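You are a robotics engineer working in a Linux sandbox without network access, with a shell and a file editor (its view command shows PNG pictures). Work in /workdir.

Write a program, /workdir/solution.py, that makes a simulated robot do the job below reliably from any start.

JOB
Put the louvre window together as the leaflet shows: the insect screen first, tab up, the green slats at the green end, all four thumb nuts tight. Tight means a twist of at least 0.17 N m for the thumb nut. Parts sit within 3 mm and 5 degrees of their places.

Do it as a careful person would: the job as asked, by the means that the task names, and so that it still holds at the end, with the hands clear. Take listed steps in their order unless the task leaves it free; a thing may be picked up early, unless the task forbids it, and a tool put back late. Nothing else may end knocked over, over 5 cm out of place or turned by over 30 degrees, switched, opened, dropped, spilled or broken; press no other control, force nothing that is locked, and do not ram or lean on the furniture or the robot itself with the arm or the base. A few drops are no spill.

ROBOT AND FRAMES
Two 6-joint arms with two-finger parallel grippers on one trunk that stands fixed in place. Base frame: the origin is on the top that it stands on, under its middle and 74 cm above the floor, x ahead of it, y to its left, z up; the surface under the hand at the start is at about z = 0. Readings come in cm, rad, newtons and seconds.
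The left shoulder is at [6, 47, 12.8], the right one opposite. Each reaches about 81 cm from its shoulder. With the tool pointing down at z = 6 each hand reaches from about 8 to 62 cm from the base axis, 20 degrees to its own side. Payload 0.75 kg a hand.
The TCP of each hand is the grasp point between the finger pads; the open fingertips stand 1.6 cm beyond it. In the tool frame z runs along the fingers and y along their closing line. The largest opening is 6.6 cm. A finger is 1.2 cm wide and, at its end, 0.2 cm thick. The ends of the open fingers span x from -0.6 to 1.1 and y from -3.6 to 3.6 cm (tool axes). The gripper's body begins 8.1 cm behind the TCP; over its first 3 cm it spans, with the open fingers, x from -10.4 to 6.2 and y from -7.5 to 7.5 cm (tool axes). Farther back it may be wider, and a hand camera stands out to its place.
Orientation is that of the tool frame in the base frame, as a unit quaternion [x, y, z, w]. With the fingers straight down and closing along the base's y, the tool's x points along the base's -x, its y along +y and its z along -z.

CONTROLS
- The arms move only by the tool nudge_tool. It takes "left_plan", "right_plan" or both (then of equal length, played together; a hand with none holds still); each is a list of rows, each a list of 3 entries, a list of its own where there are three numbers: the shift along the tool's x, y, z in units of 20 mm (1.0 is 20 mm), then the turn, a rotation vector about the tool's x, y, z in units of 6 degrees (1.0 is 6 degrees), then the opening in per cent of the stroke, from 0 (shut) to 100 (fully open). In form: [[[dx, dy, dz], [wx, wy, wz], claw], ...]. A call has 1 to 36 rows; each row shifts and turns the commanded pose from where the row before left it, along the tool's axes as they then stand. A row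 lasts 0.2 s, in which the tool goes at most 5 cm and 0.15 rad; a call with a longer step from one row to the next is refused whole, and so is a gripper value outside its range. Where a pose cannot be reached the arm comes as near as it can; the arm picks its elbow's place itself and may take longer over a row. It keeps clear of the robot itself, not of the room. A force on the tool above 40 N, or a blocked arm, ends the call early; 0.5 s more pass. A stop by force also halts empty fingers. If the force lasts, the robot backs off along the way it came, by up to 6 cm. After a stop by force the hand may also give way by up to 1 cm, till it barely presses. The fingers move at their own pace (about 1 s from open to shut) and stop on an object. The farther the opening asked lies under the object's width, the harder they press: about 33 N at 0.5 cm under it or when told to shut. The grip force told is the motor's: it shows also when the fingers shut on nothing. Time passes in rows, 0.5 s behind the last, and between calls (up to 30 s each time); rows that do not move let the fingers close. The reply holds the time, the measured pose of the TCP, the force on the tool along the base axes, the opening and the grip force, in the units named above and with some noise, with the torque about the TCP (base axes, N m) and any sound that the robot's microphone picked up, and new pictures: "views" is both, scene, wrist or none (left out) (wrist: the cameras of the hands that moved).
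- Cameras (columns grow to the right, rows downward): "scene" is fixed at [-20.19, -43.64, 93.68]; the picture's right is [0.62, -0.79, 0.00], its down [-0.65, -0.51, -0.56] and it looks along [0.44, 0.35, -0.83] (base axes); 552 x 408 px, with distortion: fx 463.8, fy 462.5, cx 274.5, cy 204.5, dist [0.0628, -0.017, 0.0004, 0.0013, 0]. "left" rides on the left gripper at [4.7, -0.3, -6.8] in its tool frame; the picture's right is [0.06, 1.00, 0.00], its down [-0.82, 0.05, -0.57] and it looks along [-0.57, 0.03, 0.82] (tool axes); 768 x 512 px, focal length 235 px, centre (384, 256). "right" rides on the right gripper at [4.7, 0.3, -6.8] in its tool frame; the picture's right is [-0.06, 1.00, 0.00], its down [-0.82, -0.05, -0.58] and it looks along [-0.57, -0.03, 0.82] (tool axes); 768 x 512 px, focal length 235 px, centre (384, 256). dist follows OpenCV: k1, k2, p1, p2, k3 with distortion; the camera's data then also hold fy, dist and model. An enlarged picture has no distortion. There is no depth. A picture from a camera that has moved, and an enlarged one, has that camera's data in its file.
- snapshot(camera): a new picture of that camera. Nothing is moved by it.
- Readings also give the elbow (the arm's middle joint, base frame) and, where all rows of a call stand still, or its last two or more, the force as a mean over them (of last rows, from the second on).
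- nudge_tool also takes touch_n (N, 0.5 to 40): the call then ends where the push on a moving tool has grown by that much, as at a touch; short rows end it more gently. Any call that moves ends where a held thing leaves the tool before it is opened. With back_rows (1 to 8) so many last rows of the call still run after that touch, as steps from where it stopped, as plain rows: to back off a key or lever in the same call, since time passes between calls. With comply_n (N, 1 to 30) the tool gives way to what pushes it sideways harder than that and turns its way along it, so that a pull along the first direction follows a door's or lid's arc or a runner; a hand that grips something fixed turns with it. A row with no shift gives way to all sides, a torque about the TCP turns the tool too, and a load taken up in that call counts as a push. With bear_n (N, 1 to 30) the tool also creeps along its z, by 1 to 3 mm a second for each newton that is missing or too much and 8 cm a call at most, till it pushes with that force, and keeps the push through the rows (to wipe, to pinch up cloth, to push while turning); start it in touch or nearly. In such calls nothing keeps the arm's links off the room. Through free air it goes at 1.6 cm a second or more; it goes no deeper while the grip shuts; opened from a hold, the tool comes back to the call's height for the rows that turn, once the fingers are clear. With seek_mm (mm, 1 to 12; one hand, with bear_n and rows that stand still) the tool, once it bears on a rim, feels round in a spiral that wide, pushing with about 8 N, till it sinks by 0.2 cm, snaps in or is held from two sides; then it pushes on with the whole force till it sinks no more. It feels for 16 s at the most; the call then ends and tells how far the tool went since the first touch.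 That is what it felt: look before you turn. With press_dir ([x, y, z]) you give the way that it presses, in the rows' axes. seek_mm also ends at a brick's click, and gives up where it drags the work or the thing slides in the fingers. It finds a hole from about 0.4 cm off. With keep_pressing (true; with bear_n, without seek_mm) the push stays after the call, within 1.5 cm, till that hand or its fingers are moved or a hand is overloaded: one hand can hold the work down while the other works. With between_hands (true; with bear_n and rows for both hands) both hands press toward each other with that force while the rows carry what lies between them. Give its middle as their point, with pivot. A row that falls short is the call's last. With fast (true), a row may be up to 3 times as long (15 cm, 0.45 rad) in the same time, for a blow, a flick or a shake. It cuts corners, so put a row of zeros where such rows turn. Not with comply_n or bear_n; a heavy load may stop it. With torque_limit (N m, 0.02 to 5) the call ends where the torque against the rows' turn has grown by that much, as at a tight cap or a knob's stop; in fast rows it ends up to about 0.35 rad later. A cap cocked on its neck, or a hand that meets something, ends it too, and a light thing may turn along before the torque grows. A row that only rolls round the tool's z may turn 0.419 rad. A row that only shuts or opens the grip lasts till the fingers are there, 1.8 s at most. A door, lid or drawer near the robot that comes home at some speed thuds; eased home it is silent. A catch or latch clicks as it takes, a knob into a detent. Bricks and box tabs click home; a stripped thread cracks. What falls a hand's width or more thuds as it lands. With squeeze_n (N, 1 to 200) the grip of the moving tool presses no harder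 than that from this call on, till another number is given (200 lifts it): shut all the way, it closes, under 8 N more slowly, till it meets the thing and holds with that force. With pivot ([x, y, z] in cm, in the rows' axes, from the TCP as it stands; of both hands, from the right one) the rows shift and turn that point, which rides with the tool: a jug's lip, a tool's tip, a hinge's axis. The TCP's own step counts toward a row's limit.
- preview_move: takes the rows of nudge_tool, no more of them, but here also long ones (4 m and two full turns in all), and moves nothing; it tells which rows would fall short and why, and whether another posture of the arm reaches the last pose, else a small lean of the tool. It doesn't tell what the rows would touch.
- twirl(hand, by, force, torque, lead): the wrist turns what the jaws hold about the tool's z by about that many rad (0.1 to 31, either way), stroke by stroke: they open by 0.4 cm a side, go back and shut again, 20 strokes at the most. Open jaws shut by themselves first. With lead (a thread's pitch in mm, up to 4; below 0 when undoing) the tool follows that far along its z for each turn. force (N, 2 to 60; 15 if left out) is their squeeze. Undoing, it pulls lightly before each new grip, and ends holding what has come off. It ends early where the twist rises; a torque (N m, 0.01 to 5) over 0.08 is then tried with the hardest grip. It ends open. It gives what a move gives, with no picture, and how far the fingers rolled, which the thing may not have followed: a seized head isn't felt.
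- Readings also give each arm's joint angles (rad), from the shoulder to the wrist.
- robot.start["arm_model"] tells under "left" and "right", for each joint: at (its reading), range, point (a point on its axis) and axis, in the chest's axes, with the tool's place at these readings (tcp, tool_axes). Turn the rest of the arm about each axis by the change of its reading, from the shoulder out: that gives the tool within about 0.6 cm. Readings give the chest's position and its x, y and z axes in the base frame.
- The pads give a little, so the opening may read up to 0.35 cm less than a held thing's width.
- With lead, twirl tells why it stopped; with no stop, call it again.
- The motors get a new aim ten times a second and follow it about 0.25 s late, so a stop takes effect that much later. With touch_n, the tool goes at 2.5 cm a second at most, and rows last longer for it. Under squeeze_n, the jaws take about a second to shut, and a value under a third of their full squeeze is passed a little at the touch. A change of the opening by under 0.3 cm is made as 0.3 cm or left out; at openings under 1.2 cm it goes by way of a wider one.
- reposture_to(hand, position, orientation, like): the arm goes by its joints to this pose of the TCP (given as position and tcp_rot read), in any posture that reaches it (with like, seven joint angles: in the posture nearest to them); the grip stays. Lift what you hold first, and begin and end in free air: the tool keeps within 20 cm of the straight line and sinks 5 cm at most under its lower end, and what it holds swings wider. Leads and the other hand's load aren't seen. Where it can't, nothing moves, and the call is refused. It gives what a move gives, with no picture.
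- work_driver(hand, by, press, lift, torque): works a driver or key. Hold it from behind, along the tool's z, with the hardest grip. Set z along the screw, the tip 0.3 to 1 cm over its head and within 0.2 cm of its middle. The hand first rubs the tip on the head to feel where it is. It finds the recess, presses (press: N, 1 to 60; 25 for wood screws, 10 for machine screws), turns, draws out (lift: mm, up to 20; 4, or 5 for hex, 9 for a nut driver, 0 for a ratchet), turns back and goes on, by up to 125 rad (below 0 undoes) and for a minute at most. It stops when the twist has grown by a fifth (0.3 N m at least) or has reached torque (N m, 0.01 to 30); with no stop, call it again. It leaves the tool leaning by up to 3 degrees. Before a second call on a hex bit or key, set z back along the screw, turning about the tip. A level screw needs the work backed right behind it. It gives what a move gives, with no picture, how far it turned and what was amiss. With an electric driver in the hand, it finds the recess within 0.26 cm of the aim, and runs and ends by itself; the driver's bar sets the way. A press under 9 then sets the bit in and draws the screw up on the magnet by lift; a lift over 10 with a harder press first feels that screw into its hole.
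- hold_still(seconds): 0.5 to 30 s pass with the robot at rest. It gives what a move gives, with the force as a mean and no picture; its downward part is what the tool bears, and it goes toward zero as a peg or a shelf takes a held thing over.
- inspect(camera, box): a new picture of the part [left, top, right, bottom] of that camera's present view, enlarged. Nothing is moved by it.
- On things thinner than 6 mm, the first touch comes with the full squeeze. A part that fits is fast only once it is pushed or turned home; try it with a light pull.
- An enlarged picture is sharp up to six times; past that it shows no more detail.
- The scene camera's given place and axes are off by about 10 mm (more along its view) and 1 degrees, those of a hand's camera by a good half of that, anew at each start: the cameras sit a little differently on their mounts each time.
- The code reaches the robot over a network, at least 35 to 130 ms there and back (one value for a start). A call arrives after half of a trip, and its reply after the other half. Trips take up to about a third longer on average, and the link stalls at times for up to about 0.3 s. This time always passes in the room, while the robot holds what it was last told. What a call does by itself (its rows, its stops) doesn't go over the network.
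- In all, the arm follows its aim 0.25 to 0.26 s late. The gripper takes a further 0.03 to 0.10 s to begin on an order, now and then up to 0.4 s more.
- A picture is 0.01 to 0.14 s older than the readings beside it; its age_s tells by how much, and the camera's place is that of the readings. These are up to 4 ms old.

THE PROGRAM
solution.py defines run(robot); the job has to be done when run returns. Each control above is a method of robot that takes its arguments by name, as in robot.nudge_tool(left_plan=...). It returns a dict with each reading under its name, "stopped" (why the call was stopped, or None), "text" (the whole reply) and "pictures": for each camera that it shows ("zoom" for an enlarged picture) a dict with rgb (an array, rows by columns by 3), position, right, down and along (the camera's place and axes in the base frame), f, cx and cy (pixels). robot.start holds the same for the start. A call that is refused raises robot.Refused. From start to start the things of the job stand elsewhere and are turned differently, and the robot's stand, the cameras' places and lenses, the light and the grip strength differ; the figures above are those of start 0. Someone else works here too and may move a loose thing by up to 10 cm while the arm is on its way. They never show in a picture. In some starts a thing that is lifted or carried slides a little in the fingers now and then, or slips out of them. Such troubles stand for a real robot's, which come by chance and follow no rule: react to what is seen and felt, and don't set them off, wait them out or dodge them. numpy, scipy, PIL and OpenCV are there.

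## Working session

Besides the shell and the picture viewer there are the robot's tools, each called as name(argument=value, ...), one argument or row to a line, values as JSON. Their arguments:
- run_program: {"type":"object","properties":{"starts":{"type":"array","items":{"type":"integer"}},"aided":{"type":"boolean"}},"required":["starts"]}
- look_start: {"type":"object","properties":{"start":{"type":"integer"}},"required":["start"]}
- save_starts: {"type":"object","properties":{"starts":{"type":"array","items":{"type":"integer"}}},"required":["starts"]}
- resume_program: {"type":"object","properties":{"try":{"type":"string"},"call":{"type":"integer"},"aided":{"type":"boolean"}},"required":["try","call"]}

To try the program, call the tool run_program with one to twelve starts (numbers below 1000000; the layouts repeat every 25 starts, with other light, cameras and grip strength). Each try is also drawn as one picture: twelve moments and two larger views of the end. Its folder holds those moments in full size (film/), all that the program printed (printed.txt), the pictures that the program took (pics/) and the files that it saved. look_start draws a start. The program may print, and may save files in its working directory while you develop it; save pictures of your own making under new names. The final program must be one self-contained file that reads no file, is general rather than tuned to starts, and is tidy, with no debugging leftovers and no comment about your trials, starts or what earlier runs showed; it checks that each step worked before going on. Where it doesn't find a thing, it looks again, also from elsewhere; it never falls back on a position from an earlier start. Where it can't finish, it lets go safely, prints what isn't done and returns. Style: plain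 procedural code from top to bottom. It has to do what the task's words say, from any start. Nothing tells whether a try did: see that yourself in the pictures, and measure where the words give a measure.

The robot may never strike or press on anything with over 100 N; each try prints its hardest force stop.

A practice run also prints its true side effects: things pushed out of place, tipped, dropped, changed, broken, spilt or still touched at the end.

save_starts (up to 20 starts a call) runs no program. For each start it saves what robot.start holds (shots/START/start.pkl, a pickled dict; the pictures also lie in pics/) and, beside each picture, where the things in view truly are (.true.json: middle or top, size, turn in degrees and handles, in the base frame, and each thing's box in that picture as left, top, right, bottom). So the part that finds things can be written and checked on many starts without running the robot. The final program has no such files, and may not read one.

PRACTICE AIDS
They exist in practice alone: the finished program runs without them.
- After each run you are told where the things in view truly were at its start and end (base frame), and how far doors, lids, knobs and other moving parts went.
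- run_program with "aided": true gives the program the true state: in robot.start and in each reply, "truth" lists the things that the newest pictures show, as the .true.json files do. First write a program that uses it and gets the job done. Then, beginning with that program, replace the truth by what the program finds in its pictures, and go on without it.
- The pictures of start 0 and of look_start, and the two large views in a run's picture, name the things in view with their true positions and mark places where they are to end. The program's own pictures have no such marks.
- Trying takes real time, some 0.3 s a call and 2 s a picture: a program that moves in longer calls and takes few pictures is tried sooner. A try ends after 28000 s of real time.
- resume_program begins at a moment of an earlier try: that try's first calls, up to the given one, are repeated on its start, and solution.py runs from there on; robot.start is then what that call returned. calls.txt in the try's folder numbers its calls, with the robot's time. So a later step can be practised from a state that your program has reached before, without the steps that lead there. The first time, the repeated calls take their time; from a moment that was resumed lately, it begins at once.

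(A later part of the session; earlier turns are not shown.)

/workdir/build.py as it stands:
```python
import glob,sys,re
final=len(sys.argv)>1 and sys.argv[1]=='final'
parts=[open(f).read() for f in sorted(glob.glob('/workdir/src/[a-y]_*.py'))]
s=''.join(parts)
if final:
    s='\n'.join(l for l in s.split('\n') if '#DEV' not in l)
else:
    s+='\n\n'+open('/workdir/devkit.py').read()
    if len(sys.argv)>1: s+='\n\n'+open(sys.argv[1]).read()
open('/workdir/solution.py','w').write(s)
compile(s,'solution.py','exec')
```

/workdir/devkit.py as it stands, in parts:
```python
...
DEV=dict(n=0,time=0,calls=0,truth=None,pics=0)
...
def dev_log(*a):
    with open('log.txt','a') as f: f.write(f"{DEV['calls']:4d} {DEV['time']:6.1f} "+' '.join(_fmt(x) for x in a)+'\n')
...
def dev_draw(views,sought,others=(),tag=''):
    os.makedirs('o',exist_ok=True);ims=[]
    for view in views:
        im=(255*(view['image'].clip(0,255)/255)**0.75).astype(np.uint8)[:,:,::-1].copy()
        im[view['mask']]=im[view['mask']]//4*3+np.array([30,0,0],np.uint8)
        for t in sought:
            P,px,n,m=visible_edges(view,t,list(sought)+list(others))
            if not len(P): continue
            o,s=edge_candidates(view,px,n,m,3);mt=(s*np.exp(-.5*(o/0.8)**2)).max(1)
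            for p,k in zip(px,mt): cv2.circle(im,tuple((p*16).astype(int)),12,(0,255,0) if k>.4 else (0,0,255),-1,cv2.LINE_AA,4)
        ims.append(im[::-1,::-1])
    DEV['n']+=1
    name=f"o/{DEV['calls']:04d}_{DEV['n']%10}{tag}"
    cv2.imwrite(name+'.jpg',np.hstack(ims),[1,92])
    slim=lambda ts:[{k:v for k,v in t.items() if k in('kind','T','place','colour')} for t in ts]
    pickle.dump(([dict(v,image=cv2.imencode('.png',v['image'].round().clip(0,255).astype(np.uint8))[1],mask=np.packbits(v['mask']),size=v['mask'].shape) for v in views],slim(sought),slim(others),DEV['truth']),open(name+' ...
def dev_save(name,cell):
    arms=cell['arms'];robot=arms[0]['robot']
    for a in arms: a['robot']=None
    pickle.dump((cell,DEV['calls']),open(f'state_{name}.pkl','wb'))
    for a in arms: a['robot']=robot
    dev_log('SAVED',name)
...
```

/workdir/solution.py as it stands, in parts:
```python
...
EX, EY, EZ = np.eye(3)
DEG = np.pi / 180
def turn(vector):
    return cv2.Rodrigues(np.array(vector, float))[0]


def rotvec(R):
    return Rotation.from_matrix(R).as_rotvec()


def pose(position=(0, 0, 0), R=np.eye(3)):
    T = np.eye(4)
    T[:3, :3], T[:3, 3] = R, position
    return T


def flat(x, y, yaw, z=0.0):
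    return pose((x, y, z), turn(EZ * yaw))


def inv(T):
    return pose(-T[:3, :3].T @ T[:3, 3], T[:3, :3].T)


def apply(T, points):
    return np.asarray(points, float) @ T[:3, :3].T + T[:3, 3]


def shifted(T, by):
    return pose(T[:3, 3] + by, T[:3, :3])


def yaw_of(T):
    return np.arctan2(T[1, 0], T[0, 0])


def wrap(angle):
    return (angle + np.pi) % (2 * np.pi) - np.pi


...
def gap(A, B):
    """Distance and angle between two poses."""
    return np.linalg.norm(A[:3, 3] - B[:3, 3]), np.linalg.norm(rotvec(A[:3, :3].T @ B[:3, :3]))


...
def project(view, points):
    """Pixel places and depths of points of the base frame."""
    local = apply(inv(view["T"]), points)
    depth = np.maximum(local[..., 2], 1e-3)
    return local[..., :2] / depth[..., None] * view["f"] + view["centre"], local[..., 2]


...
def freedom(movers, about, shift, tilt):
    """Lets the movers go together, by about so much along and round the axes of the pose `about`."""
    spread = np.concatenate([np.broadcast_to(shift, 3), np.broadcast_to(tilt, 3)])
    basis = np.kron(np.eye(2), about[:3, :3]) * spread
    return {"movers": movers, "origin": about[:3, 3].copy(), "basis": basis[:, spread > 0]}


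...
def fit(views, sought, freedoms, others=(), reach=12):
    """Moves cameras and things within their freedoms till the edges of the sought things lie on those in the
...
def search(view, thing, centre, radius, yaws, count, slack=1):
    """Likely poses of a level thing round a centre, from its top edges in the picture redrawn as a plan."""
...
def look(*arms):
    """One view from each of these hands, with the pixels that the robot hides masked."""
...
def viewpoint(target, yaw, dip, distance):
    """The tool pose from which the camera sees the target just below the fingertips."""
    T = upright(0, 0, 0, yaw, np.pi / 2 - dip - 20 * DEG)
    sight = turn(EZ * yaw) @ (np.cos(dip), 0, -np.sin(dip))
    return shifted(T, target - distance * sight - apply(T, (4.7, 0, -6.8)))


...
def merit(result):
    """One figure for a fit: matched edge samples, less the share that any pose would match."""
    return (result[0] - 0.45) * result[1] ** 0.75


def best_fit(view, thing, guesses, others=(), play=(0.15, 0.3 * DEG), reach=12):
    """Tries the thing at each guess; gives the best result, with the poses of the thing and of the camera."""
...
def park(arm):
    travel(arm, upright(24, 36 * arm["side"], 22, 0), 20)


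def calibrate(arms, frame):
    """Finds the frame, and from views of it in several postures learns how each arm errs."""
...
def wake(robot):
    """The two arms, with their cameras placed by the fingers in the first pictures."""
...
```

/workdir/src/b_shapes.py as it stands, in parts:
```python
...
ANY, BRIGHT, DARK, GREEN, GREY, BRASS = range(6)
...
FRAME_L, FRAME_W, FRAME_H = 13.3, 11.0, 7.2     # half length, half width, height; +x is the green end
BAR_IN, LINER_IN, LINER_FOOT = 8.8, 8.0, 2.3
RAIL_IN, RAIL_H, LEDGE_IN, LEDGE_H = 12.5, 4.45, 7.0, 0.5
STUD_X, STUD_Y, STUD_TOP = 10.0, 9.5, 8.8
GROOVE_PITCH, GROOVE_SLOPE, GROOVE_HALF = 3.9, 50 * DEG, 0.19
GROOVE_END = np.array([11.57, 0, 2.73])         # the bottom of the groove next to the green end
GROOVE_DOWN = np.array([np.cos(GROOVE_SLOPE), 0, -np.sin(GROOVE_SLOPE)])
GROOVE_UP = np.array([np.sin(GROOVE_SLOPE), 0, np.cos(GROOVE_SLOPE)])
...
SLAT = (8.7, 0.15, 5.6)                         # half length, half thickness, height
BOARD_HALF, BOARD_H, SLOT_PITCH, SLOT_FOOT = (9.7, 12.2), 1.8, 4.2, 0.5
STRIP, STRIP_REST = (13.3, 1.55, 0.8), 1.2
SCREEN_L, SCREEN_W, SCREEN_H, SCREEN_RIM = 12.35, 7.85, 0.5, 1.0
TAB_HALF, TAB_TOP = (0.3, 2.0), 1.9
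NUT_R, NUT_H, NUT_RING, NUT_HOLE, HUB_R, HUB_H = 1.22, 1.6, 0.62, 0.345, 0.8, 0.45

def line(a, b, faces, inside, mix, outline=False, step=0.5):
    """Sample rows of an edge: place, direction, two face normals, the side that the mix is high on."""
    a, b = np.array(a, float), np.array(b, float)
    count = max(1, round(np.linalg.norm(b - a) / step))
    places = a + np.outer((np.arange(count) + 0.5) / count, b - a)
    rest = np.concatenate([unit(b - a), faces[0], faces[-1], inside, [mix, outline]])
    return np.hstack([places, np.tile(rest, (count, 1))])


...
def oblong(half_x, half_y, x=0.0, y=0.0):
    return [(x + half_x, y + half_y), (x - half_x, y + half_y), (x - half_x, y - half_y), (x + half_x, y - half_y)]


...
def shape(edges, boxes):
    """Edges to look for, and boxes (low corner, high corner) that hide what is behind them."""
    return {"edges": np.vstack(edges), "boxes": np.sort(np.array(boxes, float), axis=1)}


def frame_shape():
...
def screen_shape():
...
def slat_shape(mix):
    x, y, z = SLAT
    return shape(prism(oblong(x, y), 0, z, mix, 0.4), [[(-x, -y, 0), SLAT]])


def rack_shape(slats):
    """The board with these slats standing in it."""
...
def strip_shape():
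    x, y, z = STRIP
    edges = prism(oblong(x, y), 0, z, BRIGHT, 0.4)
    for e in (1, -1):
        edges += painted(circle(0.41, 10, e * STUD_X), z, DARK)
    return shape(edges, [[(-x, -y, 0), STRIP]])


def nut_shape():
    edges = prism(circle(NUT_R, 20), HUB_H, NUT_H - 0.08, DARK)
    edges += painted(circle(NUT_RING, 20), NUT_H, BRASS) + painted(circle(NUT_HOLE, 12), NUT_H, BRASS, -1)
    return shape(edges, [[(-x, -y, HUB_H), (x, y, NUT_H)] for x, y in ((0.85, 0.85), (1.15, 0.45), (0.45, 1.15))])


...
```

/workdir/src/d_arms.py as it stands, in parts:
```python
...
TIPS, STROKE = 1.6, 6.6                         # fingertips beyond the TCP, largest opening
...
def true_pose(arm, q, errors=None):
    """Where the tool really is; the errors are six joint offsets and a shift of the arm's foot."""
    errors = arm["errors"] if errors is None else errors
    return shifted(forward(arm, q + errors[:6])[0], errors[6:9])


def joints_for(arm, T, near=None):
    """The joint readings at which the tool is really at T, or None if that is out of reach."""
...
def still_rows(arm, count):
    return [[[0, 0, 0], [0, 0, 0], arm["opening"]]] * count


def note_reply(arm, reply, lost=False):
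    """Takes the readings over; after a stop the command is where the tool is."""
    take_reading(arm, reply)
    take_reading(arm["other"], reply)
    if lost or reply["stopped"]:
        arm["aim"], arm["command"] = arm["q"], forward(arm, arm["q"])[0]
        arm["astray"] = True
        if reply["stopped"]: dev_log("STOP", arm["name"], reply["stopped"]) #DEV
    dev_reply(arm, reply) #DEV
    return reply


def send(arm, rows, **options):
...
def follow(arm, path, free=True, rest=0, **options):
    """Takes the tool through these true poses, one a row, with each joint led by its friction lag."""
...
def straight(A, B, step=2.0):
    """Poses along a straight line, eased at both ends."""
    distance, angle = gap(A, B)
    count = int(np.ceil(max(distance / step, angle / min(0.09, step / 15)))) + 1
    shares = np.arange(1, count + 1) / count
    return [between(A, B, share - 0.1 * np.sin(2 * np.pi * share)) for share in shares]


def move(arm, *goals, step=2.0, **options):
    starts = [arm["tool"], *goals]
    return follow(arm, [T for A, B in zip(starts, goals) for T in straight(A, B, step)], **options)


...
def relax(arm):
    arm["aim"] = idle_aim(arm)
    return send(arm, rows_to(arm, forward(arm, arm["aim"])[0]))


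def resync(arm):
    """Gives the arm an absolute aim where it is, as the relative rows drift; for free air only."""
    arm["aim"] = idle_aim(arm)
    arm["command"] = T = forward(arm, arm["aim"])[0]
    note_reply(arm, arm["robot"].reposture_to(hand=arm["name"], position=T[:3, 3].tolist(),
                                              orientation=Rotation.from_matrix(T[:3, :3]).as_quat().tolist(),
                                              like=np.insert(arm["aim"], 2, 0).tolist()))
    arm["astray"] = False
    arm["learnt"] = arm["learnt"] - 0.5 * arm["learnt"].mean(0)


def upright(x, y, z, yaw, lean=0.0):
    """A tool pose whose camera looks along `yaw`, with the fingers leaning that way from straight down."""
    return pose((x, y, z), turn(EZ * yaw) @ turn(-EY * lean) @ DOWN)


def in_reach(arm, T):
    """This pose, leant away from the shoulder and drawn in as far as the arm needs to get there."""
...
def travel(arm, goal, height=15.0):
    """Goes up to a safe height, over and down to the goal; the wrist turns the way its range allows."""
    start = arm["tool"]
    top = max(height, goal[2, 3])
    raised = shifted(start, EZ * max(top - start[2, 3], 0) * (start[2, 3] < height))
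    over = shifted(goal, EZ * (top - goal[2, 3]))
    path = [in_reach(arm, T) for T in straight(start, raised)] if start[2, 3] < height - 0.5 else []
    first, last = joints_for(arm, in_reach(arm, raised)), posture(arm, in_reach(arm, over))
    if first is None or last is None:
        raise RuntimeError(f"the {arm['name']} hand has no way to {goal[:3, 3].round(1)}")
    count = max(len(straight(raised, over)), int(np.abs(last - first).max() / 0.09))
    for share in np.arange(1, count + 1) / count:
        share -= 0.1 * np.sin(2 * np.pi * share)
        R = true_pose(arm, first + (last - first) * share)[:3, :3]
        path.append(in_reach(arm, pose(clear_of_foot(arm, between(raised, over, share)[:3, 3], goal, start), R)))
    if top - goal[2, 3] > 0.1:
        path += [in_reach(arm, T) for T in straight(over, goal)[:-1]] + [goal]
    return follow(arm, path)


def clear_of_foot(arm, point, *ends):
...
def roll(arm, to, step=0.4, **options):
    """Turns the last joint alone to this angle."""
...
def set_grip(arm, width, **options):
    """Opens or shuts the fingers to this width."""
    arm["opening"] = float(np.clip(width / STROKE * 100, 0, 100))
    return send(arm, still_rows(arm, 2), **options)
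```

```bash
cd /workdir && cat > src/f_handling.py <<'EOF'


# ---------------------------------------------------------------- finding and handling parts

LEAST_SHARE = {"frame": 0.52, "screen": 0.55, "rack": 0.55, "slat": 0.55, "strip": 0.7, "nut": 0.55}


def mounted(frame, T=None):
    """The parts that are in the frame, placed by it."""
    return [dict(part, T=(frame["T"] if T is None else T) @ part["place"]) for part in frame["parts"]]


def build_in(frame, part):
    """Makes a part one with the frame: its edges take the place of those that it covers."""
    frame["parts"].append(part)
    if part["kind"] in ("slat", "strip"):
        rows, own, (low, high) = frame["shape"]["edges"], part["shape"]["edges"].copy(), part["shape"]["boxes"][0]
        local = apply(inv(part["place"]), rows[:, :3])
        own[:, :15] = (own[:, :15].reshape(-1, 3) @ part["place"][:3, :3].T).reshape(-1, 15)
        own[:, :3] += part["place"][:3, 3]
        clear = ((local < low - 0.12) | (local > high + 0.12)).any(1)
        frame["shape"] = dict(frame["shape"], edges=np.vstack([rows[clear], own[::2]]))


def sightings(view, thing, others, radius):
    """All level things of this kind round its last place, nearest first, as (pose, pose as this hand meets it)."""
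    yaws = [0.0] if thing["kind"] == "nut" else yaw_of(thing["T"]) + np.arange(-90, 90, 4) * DEG
    slack = 2 if thing["kind"] in ("frame", "screen") else 1
    guesses = [thing["T"]] + (search(view, thing, thing["T"][:2, 3], radius, yaws, 5, slack) if radius else [])
    reach = int(np.clip(1.3 * view["f"] / gap(view["T"], thing["T"])[0], 10, 28))
    fits = [best_fit(view, thing, [guess], others, reach=reach) for guess in guesses]
    size, found = np.abs(thing["shape"]["edges"][:, :2]).max(0), []
    dev_log("spot", thing["kind"], [(result[0], result[1], T[:2, 3], yaw_of(T) / DEG) for result, T, _ in sorted(fits, key=lambda item: -merit(item[0]))[:3]]) #DEV
    for (share, count), T, camera in sorted(fits, key=lambda item: -merit(item[0])):
        apart = all((np.abs(inv(other) @ T)[:2, 3] > 1.8 * size).any() for other, _ in found)
        if share > LEAST_SHARE[thing["kind"]] and count > 25 and apart:
            found.append((T, view["T"] @ inv(camera) @ T))
    dev_draw([view], [dict(thing, T=seen) for _, seen in found], others) #DEV
    return sorted(found, key=lambda item: gap(item[0], thing["T"])[0])


def spot(view, thing, others=(), radius=13):
    found = sightings(view, thing, [*others, *(mounted(thing) if "parts" in thing else [])], radius)
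    if found:
        thing["T"], thing["seen"] = found[0]
    return bool(found)


def watch(arm, target, yaw, dip, distance):
    """Takes an empty hand to where its camera has the target in full view."""
    arm["opening"] = 100.0
    travel(arm, in_reach(arm, viewpoint(target, yaw, dip, distance)), 18)


def find(arm, thing, yaw, others=()):
    """Looks for a thing from above where it is expected, and then from other places round about."""
    centre = thing["T"][:3, 3]
    for shift, swing in (((0, 0, 0), 0), ((0, 0, 0), 40), ((-6, 8, 0), 0), ((-6, -8, 0), 25), ((7, 0, 0), 0)):
        watch(arm, centre + shift, yaw + arm["side"] * swing * DEG, 68 * DEG, 30)
        view = look(arm)[0]
        if spot(view, thing, others, 22):
            return view
    raise RuntimeError(f"the {thing['kind']} was not found")


def stray(A, B, points):
    """How far these points lie apart in the two poses, at most, along each axis of the second."""
    return np.abs(apply(inv(B) @ A, points) - points).max(0)


def settle(arm, goal, onward, points, tolerance, tries):
    """Brings the tool to rest with these points of it near their goal. As the joints stick, each try backs every
    joint off a little and lets it come in the way that it will go on."""
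    q, behind = joints_for(arm, goal), joints_for(arm, shifted(goal, -onward))
    if q is None or behind is None:
        raise RuntimeError(f"the {arm['name']} hand cannot reach {goal[:3, 3].round(1)}")
    behind = behind + 0.008 * np.sign(behind - q)
    approach = [true_pose(arm, q + (behind - q) * share) for share in (1, 0.65, 0.35, 0.15, 0.05, 0)]
    for k in range(tries):
        if follow(arm, straight(arm["tool"], approach[0]) + approach, rest=2)["stopped"]:
            break
        dev_log("  settle", stray(arm["tool"], goal, points), (arm["q"] - q) * 1000) #DEV
        if (stray(arm["tool"], goal, points) < np.array(tolerance) * (1 + 0.1 * k)).all():
            break
    relax(arm)


def take(arm, thing, grasp, opening, thickness, others=(), radius=13):
    """Grips a level thing at a pose given in its own axes, checking on the way that it still lies there.
    Gives its pose in the tool's axes."""
    tips = np.array([(0, side * opening / 2, TIPS) for side in (1, -1)])
    for _ in range(6):
        before, arm["opening"] = thing["T"], opening / STROKE * 100
        travel(arm, shifted(thing["T"] @ grasp, EZ * 5))
        if not spot(look(arm)[0], thing, others, radius):
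            find(arm, thing, yaw_of(thing["T"] @ grasp) + np.pi, others)
            continue
        if gap(before, thing["T"])[0] > 1.5:
            continue
        settle(arm, thing["seen"] @ grasp, -EZ, tips, (0.1, 0.15, 0.12), 4)
        before = thing["T"]
        if spot(look(arm)[0], thing, others, 0) and gap(before, thing["T"])[0] < 0.4:
            set_grip(arm, 0)
            dev_log("gripped", thing["kind"], arm["width"], (inv(thing["seen"] @ grasp) @ arm["tool"])[:3, 3]) #DEV
            if thickness - 0.35 < arm["width"] < thickness + 0.15:
                grip = inv(arm["tool"]) @ thing["seen"]
                return shifted(grip, EY * (inv(grasp) - grip)[1, 3])
            set_grip(arm, opening)
        move(arm, shifted(arm["tool"], EZ * 5))
    raise RuntimeError(f"the {thing['kind']} could not be gripped")


def lift(arm, part, grip):
    arm["held"], arm["grip"], arm["taken from"] = part, grip, arm["tool"]
    move(arm, shifted(arm["tool"], EZ * 2.5), step=0.6, free=False)


def relate(frame, part, arm, watcher):
    """Looks from both hands how the part lies in the frame, and how in the fingers if it is held."""
    views = look(arm, watcher)
    for slip in (1, 3):
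        local, trial, eyes = dict(frame, T=frame["seen"]), dict(part), [dict(view) for view in views]
        about = arm["tool"] if arm["held"] else part["T"]
        for reach, play, loose in ((10 + 5 * slip, 1.0, slip), (5, 0.5, 0.5)):
            freedoms = [freedom([local], local["T"], np.array([0.3, 0.3, 0.15]) * play, np.array([0.4, 0.4, 1]) * DEG * play),
                        freedom([trial], about, np.array([0.3, 0.1, 0.3]) * loose, np.array([1, 3, 1]) * DEG * loose),
                        freedom(eyes[1:], eyes[1]["tool"], 0.3 * play, 0.6 * DEG * play)]
            results = fit(eyes, [local, trial], freedoms, mounted(frame, local["T"]), reach)
        rel = inv(local["T"]) @ trial["T"] #DEV
        dev_draw(eyes, [local, trial], mounted(frame, local["T"])) #DEV
        dev_log("relate", part["kind"], results, "off place", (inv(part["place"]) @ rel)[:3, 3], rotvec((inv(part["place"]) @ rel)[:3, :3]) / DEG, "grip", (inv(arm["tool"]) @ trial["T"])[:3, 3], rotvec((inv(trial["T"]) @ part["T"])[:3, :3]) / DEG, "frame", local["T"][:3, 3], rotvec(local["T"][:3, :3]) / DEG) #DEV
        if results[0][0] > 0.42 and results[1][0] > LEAST_SHARE[part["kind"]]:
            frame["seen"], part["T"] = local["T"], trial["T"]
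            arm["grip"] = inv(arm["tool"]) @ part["T"] if arm["held"] else arm["grip"]
            return inv(frame["seen"]) @ part["T"]
    raise RuntimeError(f"the {part['kind']} is not where it should be")


def tool_for(arm, frame, place):
    """The tool pose that puts the held part at this place in the frame."""
    return frame["seen"] @ place @ inv(arm["grip"])


def bring(arm, frame, place):
    """Carries the held part to hang at a place over the frame."""
    frame["seen"] = frame["T"]
    low = min(apply(arm["held"]["T"], arm["held"]["shape"]["edges"][:, :3])[:, 2]) - arm["tool"][2, 3]
    travel(arm, in_reach(arm, tool_for(arm, frame, place)), STUD_TOP + 2.5 - low)


def enter(arm, frame, watcher, flush, across, corners, aside=(0.3, -0.35, -0.25), bias=(0, 0, 0)):
    """Works the held part into an opening that it barely fits, from the place where it is flush with the rim:
    one end dips in, is drawn against its wall, and then the other end follows."""
    def stage(near, far, shift):
        tilt = np.cross(EZ, across) * (far - near) / np.ptp(corners @ across)
        return tool_for(arm, frame, flush @ pose(shift - EZ * (near + far) / 2, turn(tilt)))

    onward, part = -(frame["seen"] @ flush)[:3, 2], arm["held"]
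    for change in (0, 0, 0.1, -0.1, 0.15, -0.15):
        first, second, third = np.outer(aside, across) + bias + change * np.cross(EZ, across)
        settle(arm, stage(-0.6, -1.8, first), onward, apply(arm["grip"], corners), (0.15, 0.15, 0.35), 4)
        move(arm, stage(0.8, -0.5, first), stage(0.8, -0.5, second), stage(1.0, 1.0, third), step=0.5, free=False)
        depths = -apply(inv(flush) @ relate(frame, part, arm, watcher), corners)[:, 2]
        dev_log("entered", part["kind"], depths, DEV["reply"][arm["name"] + "_ft_force"]) #DEV
        if depths.min() > 0.4:
            return
        move(arm, shifted(arm["tool"], -1.8 * onward), step=0.5, free=False)
        relate(frame, part, arm, watcher)
    raise RuntimeError(f"the {part['kind']} does not go into the frame")


def let_go(arm, opening):
    relax(arm)
    arm["held"] = None
    set_grip(arm, opening)


def leave(arm, frame, watcher, corners, opening):
    """Takes the held part the rest of the way to its place, lets go and checks that it lies there."""
    part = arm["held"]
    for push in (0, 0.2, 0.4):
        move(arm, tool_for(arm, frame, part["place"] @ pose(-EZ * push)), step=0.7, free=False)
        let_go(arm, opening)
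        move(arm, shifted(arm["tool"], 6 * (frame["seen"] @ part["place"])[:3, 2]), step=1)
        place = relate(frame, part, arm, watcher)
        dev_log("left", part["kind"], stray(place, part["place"], corners)) #DEV
        if stray(place, part["place"], corners).max() < 0.28:
            part["place"] = flat(*place[:2, 3], yaw_of(place), FRAME_H) if part["kind"] == "strip" else part["place"]
            return build_in(frame, part)
        move(arm, part["T"] @ inv(arm["grip"]), step=1)
        set_grip(arm, 0)
        arm["held"], arm["grip"] = part, inv(arm["tool"]) @ part["T"]
    raise RuntimeError(f"the {part['kind']} does not go home")
EOF
cat > src/g_steps.py <<'EOF'


# ---------------------------------------------------------------- the steps of the leaflet

def facing(T, yaw):
    """This pose or its half turn, whichever points more nearly this way."""
    return T if abs(wrap(yaw_of(T) - yaw)) <= np.pi / 2 else T @ flat(0, 0, np.pi)


def fit_screen(left, right, frame):
    screen = {"kind": "screen", "shape": screen_shape(), "T": flat(*frame["T"][:2, 3] - (0, 23), 0),
              "place": inv(frame["T"]) @ facing(frame["T"], 0) @ pose(EZ * LEDGE_H)}
    corners, heading = np.array([(x, y, 0) for x, y in oblong(SCREEN_L, SCREEN_W)]), yaw_of(screen["place"])
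    find(right, screen, 90 * DEG, [frame])
    lift(right, screen, take(right, screen, upright(0, 0, TIPS + 0.85, 90 * DEG), 3.5, 2 * TAB_HALF[0], [frame]))
    bring(right, frame, flat(0, 0, heading, STUD_TOP + 1.5))
    watch(left, frame["T"][:3, 3] + EZ * 6, -70 * DEG, 42 * DEG, 35)
    relate(frame, screen, right, left)
    enter(right, frame, left, flat(0, 0, heading, FRAME_H), EY, corners)
    enter(right, frame, left, flat(0, 0, heading, RAIL_H), EX, corners)
    leave(right, frame, left, corners, 3.0)
    park(left)


def survey_rack(left, frame):
    """Finds the board with the slats; gives it with its slats in the order of fitting, the green ones first."""
    slats = [{"kind": "slat", "mix": ANY, "slot": pose((0, (k - 2.5) * SLOT_PITCH, SLOT_FOOT))} for k in range(6)]
    rack = {"kind": "rack", "shape": rack_shape(slats), "T": flat(*frame["T"][:2, 3] + (0, 24), -90 * DEG)}
    for yaw in (-45, -20, -65):
        view = find(left, rack, yaw * DEG, [frame])
        greens = np.array([greenness(view, rack["seen"] @ slat["slot"]) for slat in slats])
        order = np.argsort(-greens)
        dev_log("greens", greens) #DEV
        if np.isfinite(greens).all() and greens[order[1]] - greens[order[2]] > 0.12:
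            rack["slats"] = [slats[k] for k in [*sorted(order[:2]), *sorted(order[2:])]]
            for k, slat in enumerate(rack["slats"]):
                mix = GREEN if k < 2 else BRIGHT
                slat.update(mix=mix, shape=slat_shape(mix), place=groove(k))
            return rack
    raise RuntimeError("the green slats cannot be told from the white ones")


def greenness(view, T):
    """How green the face of a slat at this pose looks."""
    points = apply(T, [(x, 0, SLAT[2] - 0.5) for x in np.linspace(-7.5, 7.5, 30)])
    columns, rows = np.clip(project(view, points)[0], 0, np.array(view["mask"].shape[::-1]) - 1).astype(int).T
    colours = view["image"][rows, columns][~view["mask"][rows, columns]]
    return np.median((colours[:, 1] - colours[:, 0]) / (colours.mean(1) + 10)) if len(colours) > 4 else np.nan


def groove(k, out=0.0):
    """The pose in the frame of a slat in the k-th groove from the green end, drawn out by so much."""
    return pose(GROOVE_END - k * GROOVE_PITCH * EX - out * GROOVE_DOWN, np.column_stack([EY, -GROOVE_UP, -GROOVE_DOWN]))


def turn_frame(right, frame, rack):
    """Slides the frame round till its grooves slope away from the left arm, which can then reach into them."""
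    edge = apply(rack["T"], [(x, y, 0) for x, y in oblong(*BOARD_HALF)])[:, 1].min()
    goal = flat(25, min(edge - FRAME_L - 1.8, -4), -90 * DEG)
    for _ in range(3):
        side = -np.sign(frame["T"][1, 1] + 0.3 * frame["T"][0, 1])
        grip = take(right, frame, upright(0, side * STUD_Y, FRAME_H - 0.4, np.pi), 5.5, FRAME_W - LINER_IN)
        stages = [right["tool"] @ grip, goal]
        if gap(*stages)[1] > 20 * DEG:
            stages[1:1] = [flat(25, edge - 22, yaw) for yaw in (yaw_of(frame["T"]), yaw_of(goal))]
        follow(right, [T @ inv(grip) for A, B in zip(stages, stages[1:]) for T in straight(A, B, 1.0)], free=False)
        let_go(right, 5.5)
        move(right, shifted(right["tool"], EZ * 7))
        frame["T"] = goal
        find(right, frame, 90 * DEG)
        dev_log("turned", frame["T"][:2, 3], yaw_of(frame["T"]) / DEG, "goal", goal[:2, 3]) #DEV
        if gap(frame["T"], goal)[0] < 1.5 and gap(frame["T"], goal)[1] < 8 * DEG:
            return
    raise RuntimeError("the frame could not be turned")


def fit_slat(left, right, frame, rack, k):
    slat, ends = rack["slats"][k], np.array([(e * SLAT[0], 0, 0) for e in (1, -1)])
    rack["shape"] = rack_shape(rack["slats"][k:])
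    grasp = slat["slot"] @ upright(-2.3, 0, SLAT[2] - 0.2, 0)
    lift(left, slat, take(left, rack, grasp, 2.4, 2 * SLAT[1], [frame, *mounted(frame)]) @ slat["slot"])
    bring(left, frame, groove(k, 9))
    watch(right, apply(frame["T"], groove(k, 8.6)[:3, 3] + EZ * 2), 110 * DEG, 50 * DEG, 24)
    relate(frame, slat, left, right)
    mouth = (FRAME_H - GROOVE_END[2]) / np.sin(GROOVE_SLOPE)
    enter(left, frame, right, groove(k, mouth), EX, ends, bias=(0, 0.12, 0))
    leave(left, frame, right, ends, 1.5)


def fit_strip(left, right, frame, side):
    strip = {"kind": "strip", "shape": strip_shape(), "T": flat(36, frame["T"][1, 3] - 36, 0, STRIP_REST),
             "place": flat(0, side * STUD_Y, np.pi, FRAME_H)}
    holes, flush = np.array([(e * STUD_X, 0, 0) for e in (1, -1)]), flat(0, side * STUD_Y, np.pi, STUD_TOP)
    find(right, strip, 45 * DEG, [frame, *mounted(frame)])
    strip["T"] = facing(strip["T"], 0)
    lift(right, strip, take(right, strip, upright(-2.2, 0, TIPS + 0.05, 0), 4.0, 2 * STRIP[1]))
    bring(right, frame, flush @ pose(EZ * 2))
    watch(left, apply(frame["T"], (-2, side * STUD_Y, STUD_TOP)), (-50 if side > 0 else -115) * DEG, 42 * DEG, 28)
    relate(frame, strip, right, left)
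    enter(right, frame, left, flush, EX, holes, aside=(-0.1, 0.1, 0))
    leave(right, frame, left, holes, 4.0)
    park(left)


def survey_nuts(left, rack, others, wanted):
    """Looks round the board till so many nuts are seen on the table."""
    nuts, model = [], {"kind": "nut", "shape": nut_shape()}
    for x, y, yaw in ((3, 15, -10), (20, 8, -20), (-16, 8, -60), (-8, 17, -25), (13, 17, -10), (-22, -2, -80), (20, -3, -35)):
        centre = rack["T"][:3, 3] + (x, y, 0)
        centre[0] = max(centre[0], 8)
        watch(left, centre, yaw * DEG, 72 * DEG, 32)
        for T, _ in sightings(look(left)[0], dict(model, T=pose(centre)), others, 20):
            if all(gap(T, nut["T"])[0] > 2 for nut in nuts):
                nuts.append(dict(model, T=T))
        if len(nuts) >= wanted:
            break
    return nuts


def nut_yaw(arm, nut, rack, nuts):
    """The way to turn the hand over a nut so that the fingers have the most room."""
    def room(yaw):
        fingers = apply(nut["T"] @ flat(0, 0, yaw), [(0, 2.3, 0), (0, -2.3, 0)])
        board = np.linalg.norm(np.maximum(np.abs(apply(inv(rack["T"]), fingers)[:, :2]) - BOARD_HALF, 0), axis=1).min()
        near = [np.linalg.norm(fingers - other["T"][:3, 3], axis=1).min() - NUT_R for other in nuts if other is not nut]
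        return min(board, *near, 2.5) - 0.3 * abs(yaw - bearing)

    bearing = np.arctan2(*(nut["T"][:3, 3] - arm["shoulder"])[1::-1])
    return max(bearing + np.arange(-75, 76, 15) * DEG, key=room)


def take_nut(arm, nut, yaw, others, radius=13):
    lift(arm, nut, take(arm, nut, upright(0, 0, TIPS + 0.35, yaw), 4.0, 2 * NUT_R, others, radius))


def nut_place(arm, frame, stud, z):
    """The pose in the frame of the held nut over a point, with the hand's camera looking along the frame."""
    turned = flat(0, 0, 0 if arm["side"] > 0 else np.pi) @ upright(0, 0, 0, 0) @ arm["grip"]
    return flat(*stud, yaw_of(turned), z)


def pass_nut(left, right, frame, nut):
    """The left hand sets its nut down on a cover strip, where the right hand takes it."""
    nut["place"] = nut_place(left, frame, (-4, -STUD_Y), FRAME_H + STRIP[2])
    bring(left, frame, nut["place"] @ pose(EZ * 3))
    watch_nut(right, frame, nut)
    relate(frame, nut, left, right)
    settle(left, tool_for(left, frame, nut["place"] @ pose(EZ * 0.4)), -EZ, np.zeros((1, 3)), (0.2, 0.2, 0.3), 3)
    move(left, tool_for(left, frame, nut["place"] @ pose(-EZ * 0.15)), step=0.3, free=False)
    let_go(left, 4.0)
    move(left, shifted(left["tool"], EZ * 4), step=1)
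    park(left)
    nut["T"] = flat(*(frame["T"] @ nut["place"])[:2, 3], 0, FRAME_H + STRIP[2])
    take_nut(right, nut, 90 * DEG, [frame, *mounted(frame)], 3)


def watch_nut(watcher, frame, nut):
    target = apply(frame["T"], nut["place"][:3, 3])
    watch(watcher, target, np.arctan2(target[1] - 48 * watcher["side"], target[0] - 27), 28 * DEG, 27)


def start_nut(arm, frame, watcher, flush):
    """Presses the held nut lightly onto the pointed tip of its stud."""
    nut = arm["held"]
    for change in ((0, 0), (0, 0), (0.1, 0), (-0.1, 0), (0, 0.1), (0, -0.1)):
        aim = flush @ pose((*change, 0))
        settle(arm, tool_for(arm, frame, aim @ pose(EZ * 0.4)), -EZ, arm["grip"][None, :3, 3], (0.07, 0.07, 0.3), 6)
        move(arm, tool_for(arm, frame, aim @ pose(-EZ * 0.4)), step=0.3, free=False)
        offset = (inv(flush) @ relate(frame, nut, arm, watcher))[:3, 3]
        dev_log("started", offset, DEV["reply"][arm["name"] + "_ft_force"]) #DEV
        if np.hypot(*offset[:2]) < 0.22 and offset[2] < -0.09:
            return
        move(arm, shifted(arm["tool"], EZ * 1.5), step=0.5, free=False)
        relate(frame, nut, arm, watcher)
    raise RuntimeError("a nut does not go onto its stud")


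def tighten(arm, frame):
    """Screws the nut down stroke by stroke; gives the twist that it takes in the end."""
    sense = np.sign(arm["axis"][5] @ arm["home"][:3, 2])
    arm["held"], turned = None, 0.0
    for stroke in range(14):
        turned += abs(2.3 * sense - arm["aim"][5])
        reply = roll(arm, 2.3 * sense, 0.2, torque_limit=0.16)
        dev_log("stroke", arm["tool"][:3, 3], arm["q"][5], arm["width"], reply[arm["name"] + "_ft_force"], reply[arm["name"] + "_torque"]) #DEV
        if reply["stopped"]:
            break
        let_go(arm, 3.5)
        roll(arm, -2.3 * sense)
        above = arm["tool"][2, 3] - TIPS - frame["seen"][2, 3] - max(STUD_TOP - 0.2 - turned * PITCH, FRAME_H + STRIP[2])
        if above > 0.7:
            move(arm, shifted(arm["tool"], -EZ * (above - 0.45)), free=False)
        set_grip(arm, 0)
        if arm["width"] < 2 * NUT_R - 0.35:
            return 0.0
        if stroke < 1:
            move(arm, shifted(arm["tool"], -EZ * 0.15), free=False)
    for _ in range(8):
        twists = [-send(arm, still_rows(arm, 1))[arm["name"] + "_torque"][2] for _ in range(3)]
        dev_log("twist", twists, arm["q"][5]) #DEV
        if np.mean(twists) > 1.6 * TIGHT:
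            break
        roll(arm, arm["aim"][5] + 0.06 * sense)
    return np.mean(twists)


def fit_nut(left, right, frame, rack, nuts, stud):
    others = [frame, *mounted(frame)]
    nut = nuts[0]
    take_nut(left, nut, nut_yaw(left, nut, rack, nuts), others)
    nuts.pop(0)
    target = apply(frame["T"], (*stud, 0))
    arm, watcher = sorted((left, right), key=lambda hand: np.linalg.norm(target - hand["shoulder"]))
    if arm is right:
        pass_nut(left, right, frame, nut)
    nut["place"], flush = [nut_place(arm, frame, stud, z) for z in (FRAME_H + STRIP[2], STUD_TOP)]
    bring(arm, frame, flush @ pose(EZ * 3))
    watch_nut(watcher, frame, nut)
    relate(frame, nut, arm, watcher)
    start_nut(arm, frame, watcher, flush)
    twist_reached = tighten(arm, frame)
    let_go(arm, 4.0)
    nut["T"] = flat(*arm["tool"][:2, 3], 0, frame["seen"][2, 3] + FRAME_H + STRIP[2])
    frame["seen"] = shifted(frame["seen"], (nut["T"] - frame["seen"] @ nut["place"])[:3, 3])
    move(arm, shifted(arm["tool"], EZ * 3), step=1)
    place = relate(frame, nut, arm, watcher)
    dev_log("nut done", twist_reached, (place - nut["place"])[:3, 3]) #DEV
    if twist_reached < 1.3 * TIGHT or gap(place, nut["place"])[0] > 0.3:
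        raise RuntimeError("a nut is not tight")
    build_in(frame, nut)
    frame["T"] = flat(*frame["seen"][:2, 3], yaw_of(frame["seen"]))
    park(right)
EOF
cat > src/h_run.py <<'EOF'


def run(robot):
    left, right = arms = wake(robot)
    frame = {"kind": "frame", "shape": frame_shape(), "T": flat(31, -5, 0), "parts": []}
    cell = {"arms": arms, "frame": frame} #DEV
    try:
        calibrate(arms, frame)
        dev_save("cal", cell) #DEV
        rack = survey_rack(left, frame)
        cell["rack"] = rack #DEV
        park(left)
        fit_screen(left, right, frame)
        dev_save("screen", cell) #DEV
        turn_frame(right, frame, rack)
        park(right)
        for k in range(6):
            dev_save(f"slat{k}", cell) #DEV
            fit_slat(left, right, frame, rack, k)
        park(left)
        for side in (1, -1):
            dev_save(f"strip{side}", cell) #DEV
            fit_strip(left, right, frame, side)
        park(right)
        dev_save("strips", cell) #DEV
        nuts = survey_nuts(left, rack, [frame, *mounted(frame)], 4)
        cell["nuts"] = nuts #DEV
        for stud in ((-STUD_X, STUD_Y), (STUD_X, -STUD_Y), (STUD_X, STUD_Y), (-STUD_X, -STUD_Y)):
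            dev_save(f"nut{4 - len(nuts)}", cell) #DEV
            fit_nut(left, right, frame, rack, nuts, stud)
        park(left)
        print("The louvre window is together.")
    except (RuntimeError, robot.Refused) as trouble:
        print("Not finished:", trouble)
        dev_log("FAILED", trouble) #DEV
    dev_summary() #DEV
EOF
python3 - <<'EOF'
s=open('/workdir/src/b_shapes.py').read()
s=s.replace("\n\n\ndef line(","\nPITCH, TIGHT = 0.1 / (2 * np.pi), 0.17          # the thread's cm a radian; N m\n\n\ndef line(",1)
open('/workdir/src/b_shapes.py','w').write(s)
s=open('/workdir/src/d_arms.py').read()
s=s.replace("""        path += [in_reach(arm, T) for T in straight(over, goal)[:-1]] + [goal]
    return follow(arm, path)
""","""        path += [in_reach(arm, T) for T in straight(over, goal)[:-1]] + [goal]
    if not follow(arm, path)["stopped"]:
        resync(arm)
""")
s=s.replace("""    arm["astray"] = False
""","").replace("""        arm["astray"] = True
""","")
open('/workdir/src/d_arms.py','w').write(s)
s=open('/workdir/devkit.py').read()
s+='''
def dev_summary():
    L=open('log.txt').read().split('\\n')
    n=lambda w:sum(w in l for l in L)
    print('entered',n('entered'),'gripped',n('gripped'),'started',n('started'),'left',n(' left '),'|',' ; '.join(l[:130] for l in L if ('STOP' in l and 'torque grew' not in l) or 'FAILED' in l or 'nut done' in l or 'NOTE' in l))
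'''
s=s.replace("if k in('kind','T','place','colour')","if k in('kind','T','place','mix')")
open('/workdir/devkit.py','w').write(s)
EOF
python3 build.py && wc -l solution.py
```

```text
1324 solution.py
```

run_program(
  starts=[0],
  aided=true,
)

```text
start 0: the program ran to its end; ended at 335 s after 159 calls; force stops 0; side effects: louvre slat5 is still touched; picture: runs/025_start0/film.png
truly, at the start (base frame, cm): louvre frame middle [33.8, -4.6, 4.4], turned -90.0 degrees; insect screen middle [32.8, -26.6, 1.0], turned -87.0 degrees; white slat middle [19.1, 20.6, 3.3], turned -93.0 degrees; white slat middle [27.5, 20.2, 3.3], turned -93.0 degrees; white slat middle [31.7, 20.0, 3.3], turned -93.0 degrees; white slat middle [40.1, 19.6, 3.3], turned -93.0 degrees; green slat middle [23.3, 20.4, 3.3], turned -93.0 degrees; green slat middle [35.9, 19.8, 3.3], turned -93.0 degrees; cover strip middle [33.5, -40.0, 1.6], turned -96.0 degrees; cover strip middle [32.9, -46.2, 1.6], turned -96.0 degrees; thumb nut middle [11.8, 23.3, 0.8], turned -134.0 degrees; thumb nut middle [38.9, 38.7, 0.8], turned -74.0 degrees; thumb nut middle [33.8, 36.3, 0.8], turned -80.0 degrees; thumb nut middle [50.6, 24.6, 0.8], turned -155.0 degrees; slat board middle [29.6, 20.1, 0.9], turned -93.0 degrees; leaflet middle [62.9, -14.0, 13.3], turned -93.0 degrees
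truly, at the end (base frame, cm): louvre frame middle [25.4, -6.2, 4.4], turned 178.0 degrees; insect screen middle [25.5, -6.3, 1.5], turned 178.0 degrees; white slat middle [19.1, 20.6, 3.3], turned -93.0 degrees; white slat middle [27.5, 20.2, 3.3], turned -93.0 degrees; white slat middle [31.7, 20.0, 3.3], turned -93.0 degrees; white slat middle [40.1, 19.6, 3.3], turned -93.0 degrees; green slat middle [25.1, -15.9, 4.8], turned -2.0 degrees; green slat middle [25.3, -12.0, 4.9], turned -2.0 degrees; cover strip middle [33.5, -40.0, 1.6], turned -96.0 degrees; cover strip middle [32.9, -46.2, 1.6], turned -96.0 degrees; thumb nut middle [11.8, 23.3, 0.8], turned -134.0 degrees; thumb nut middle [33.8, 36.3, 0.8], turned -80.0 degrees; thumb nut middle [50.6, 24.6, 0.8], turned -155.0 degrees; slat board middle [29.6, 20.1, 0.9], turned -93.0 degrees; strip rest middle [33.2, -43.1, 0.6], turned -96.0 degrees; leaflet middle [62.9, -14.0, 13.3], turned -93.0 degrees
Not finished: the slat does not go home
entered 4 gripped 4 started 0 left 13 |  159  334.9 FAILED the slat does not go home
```

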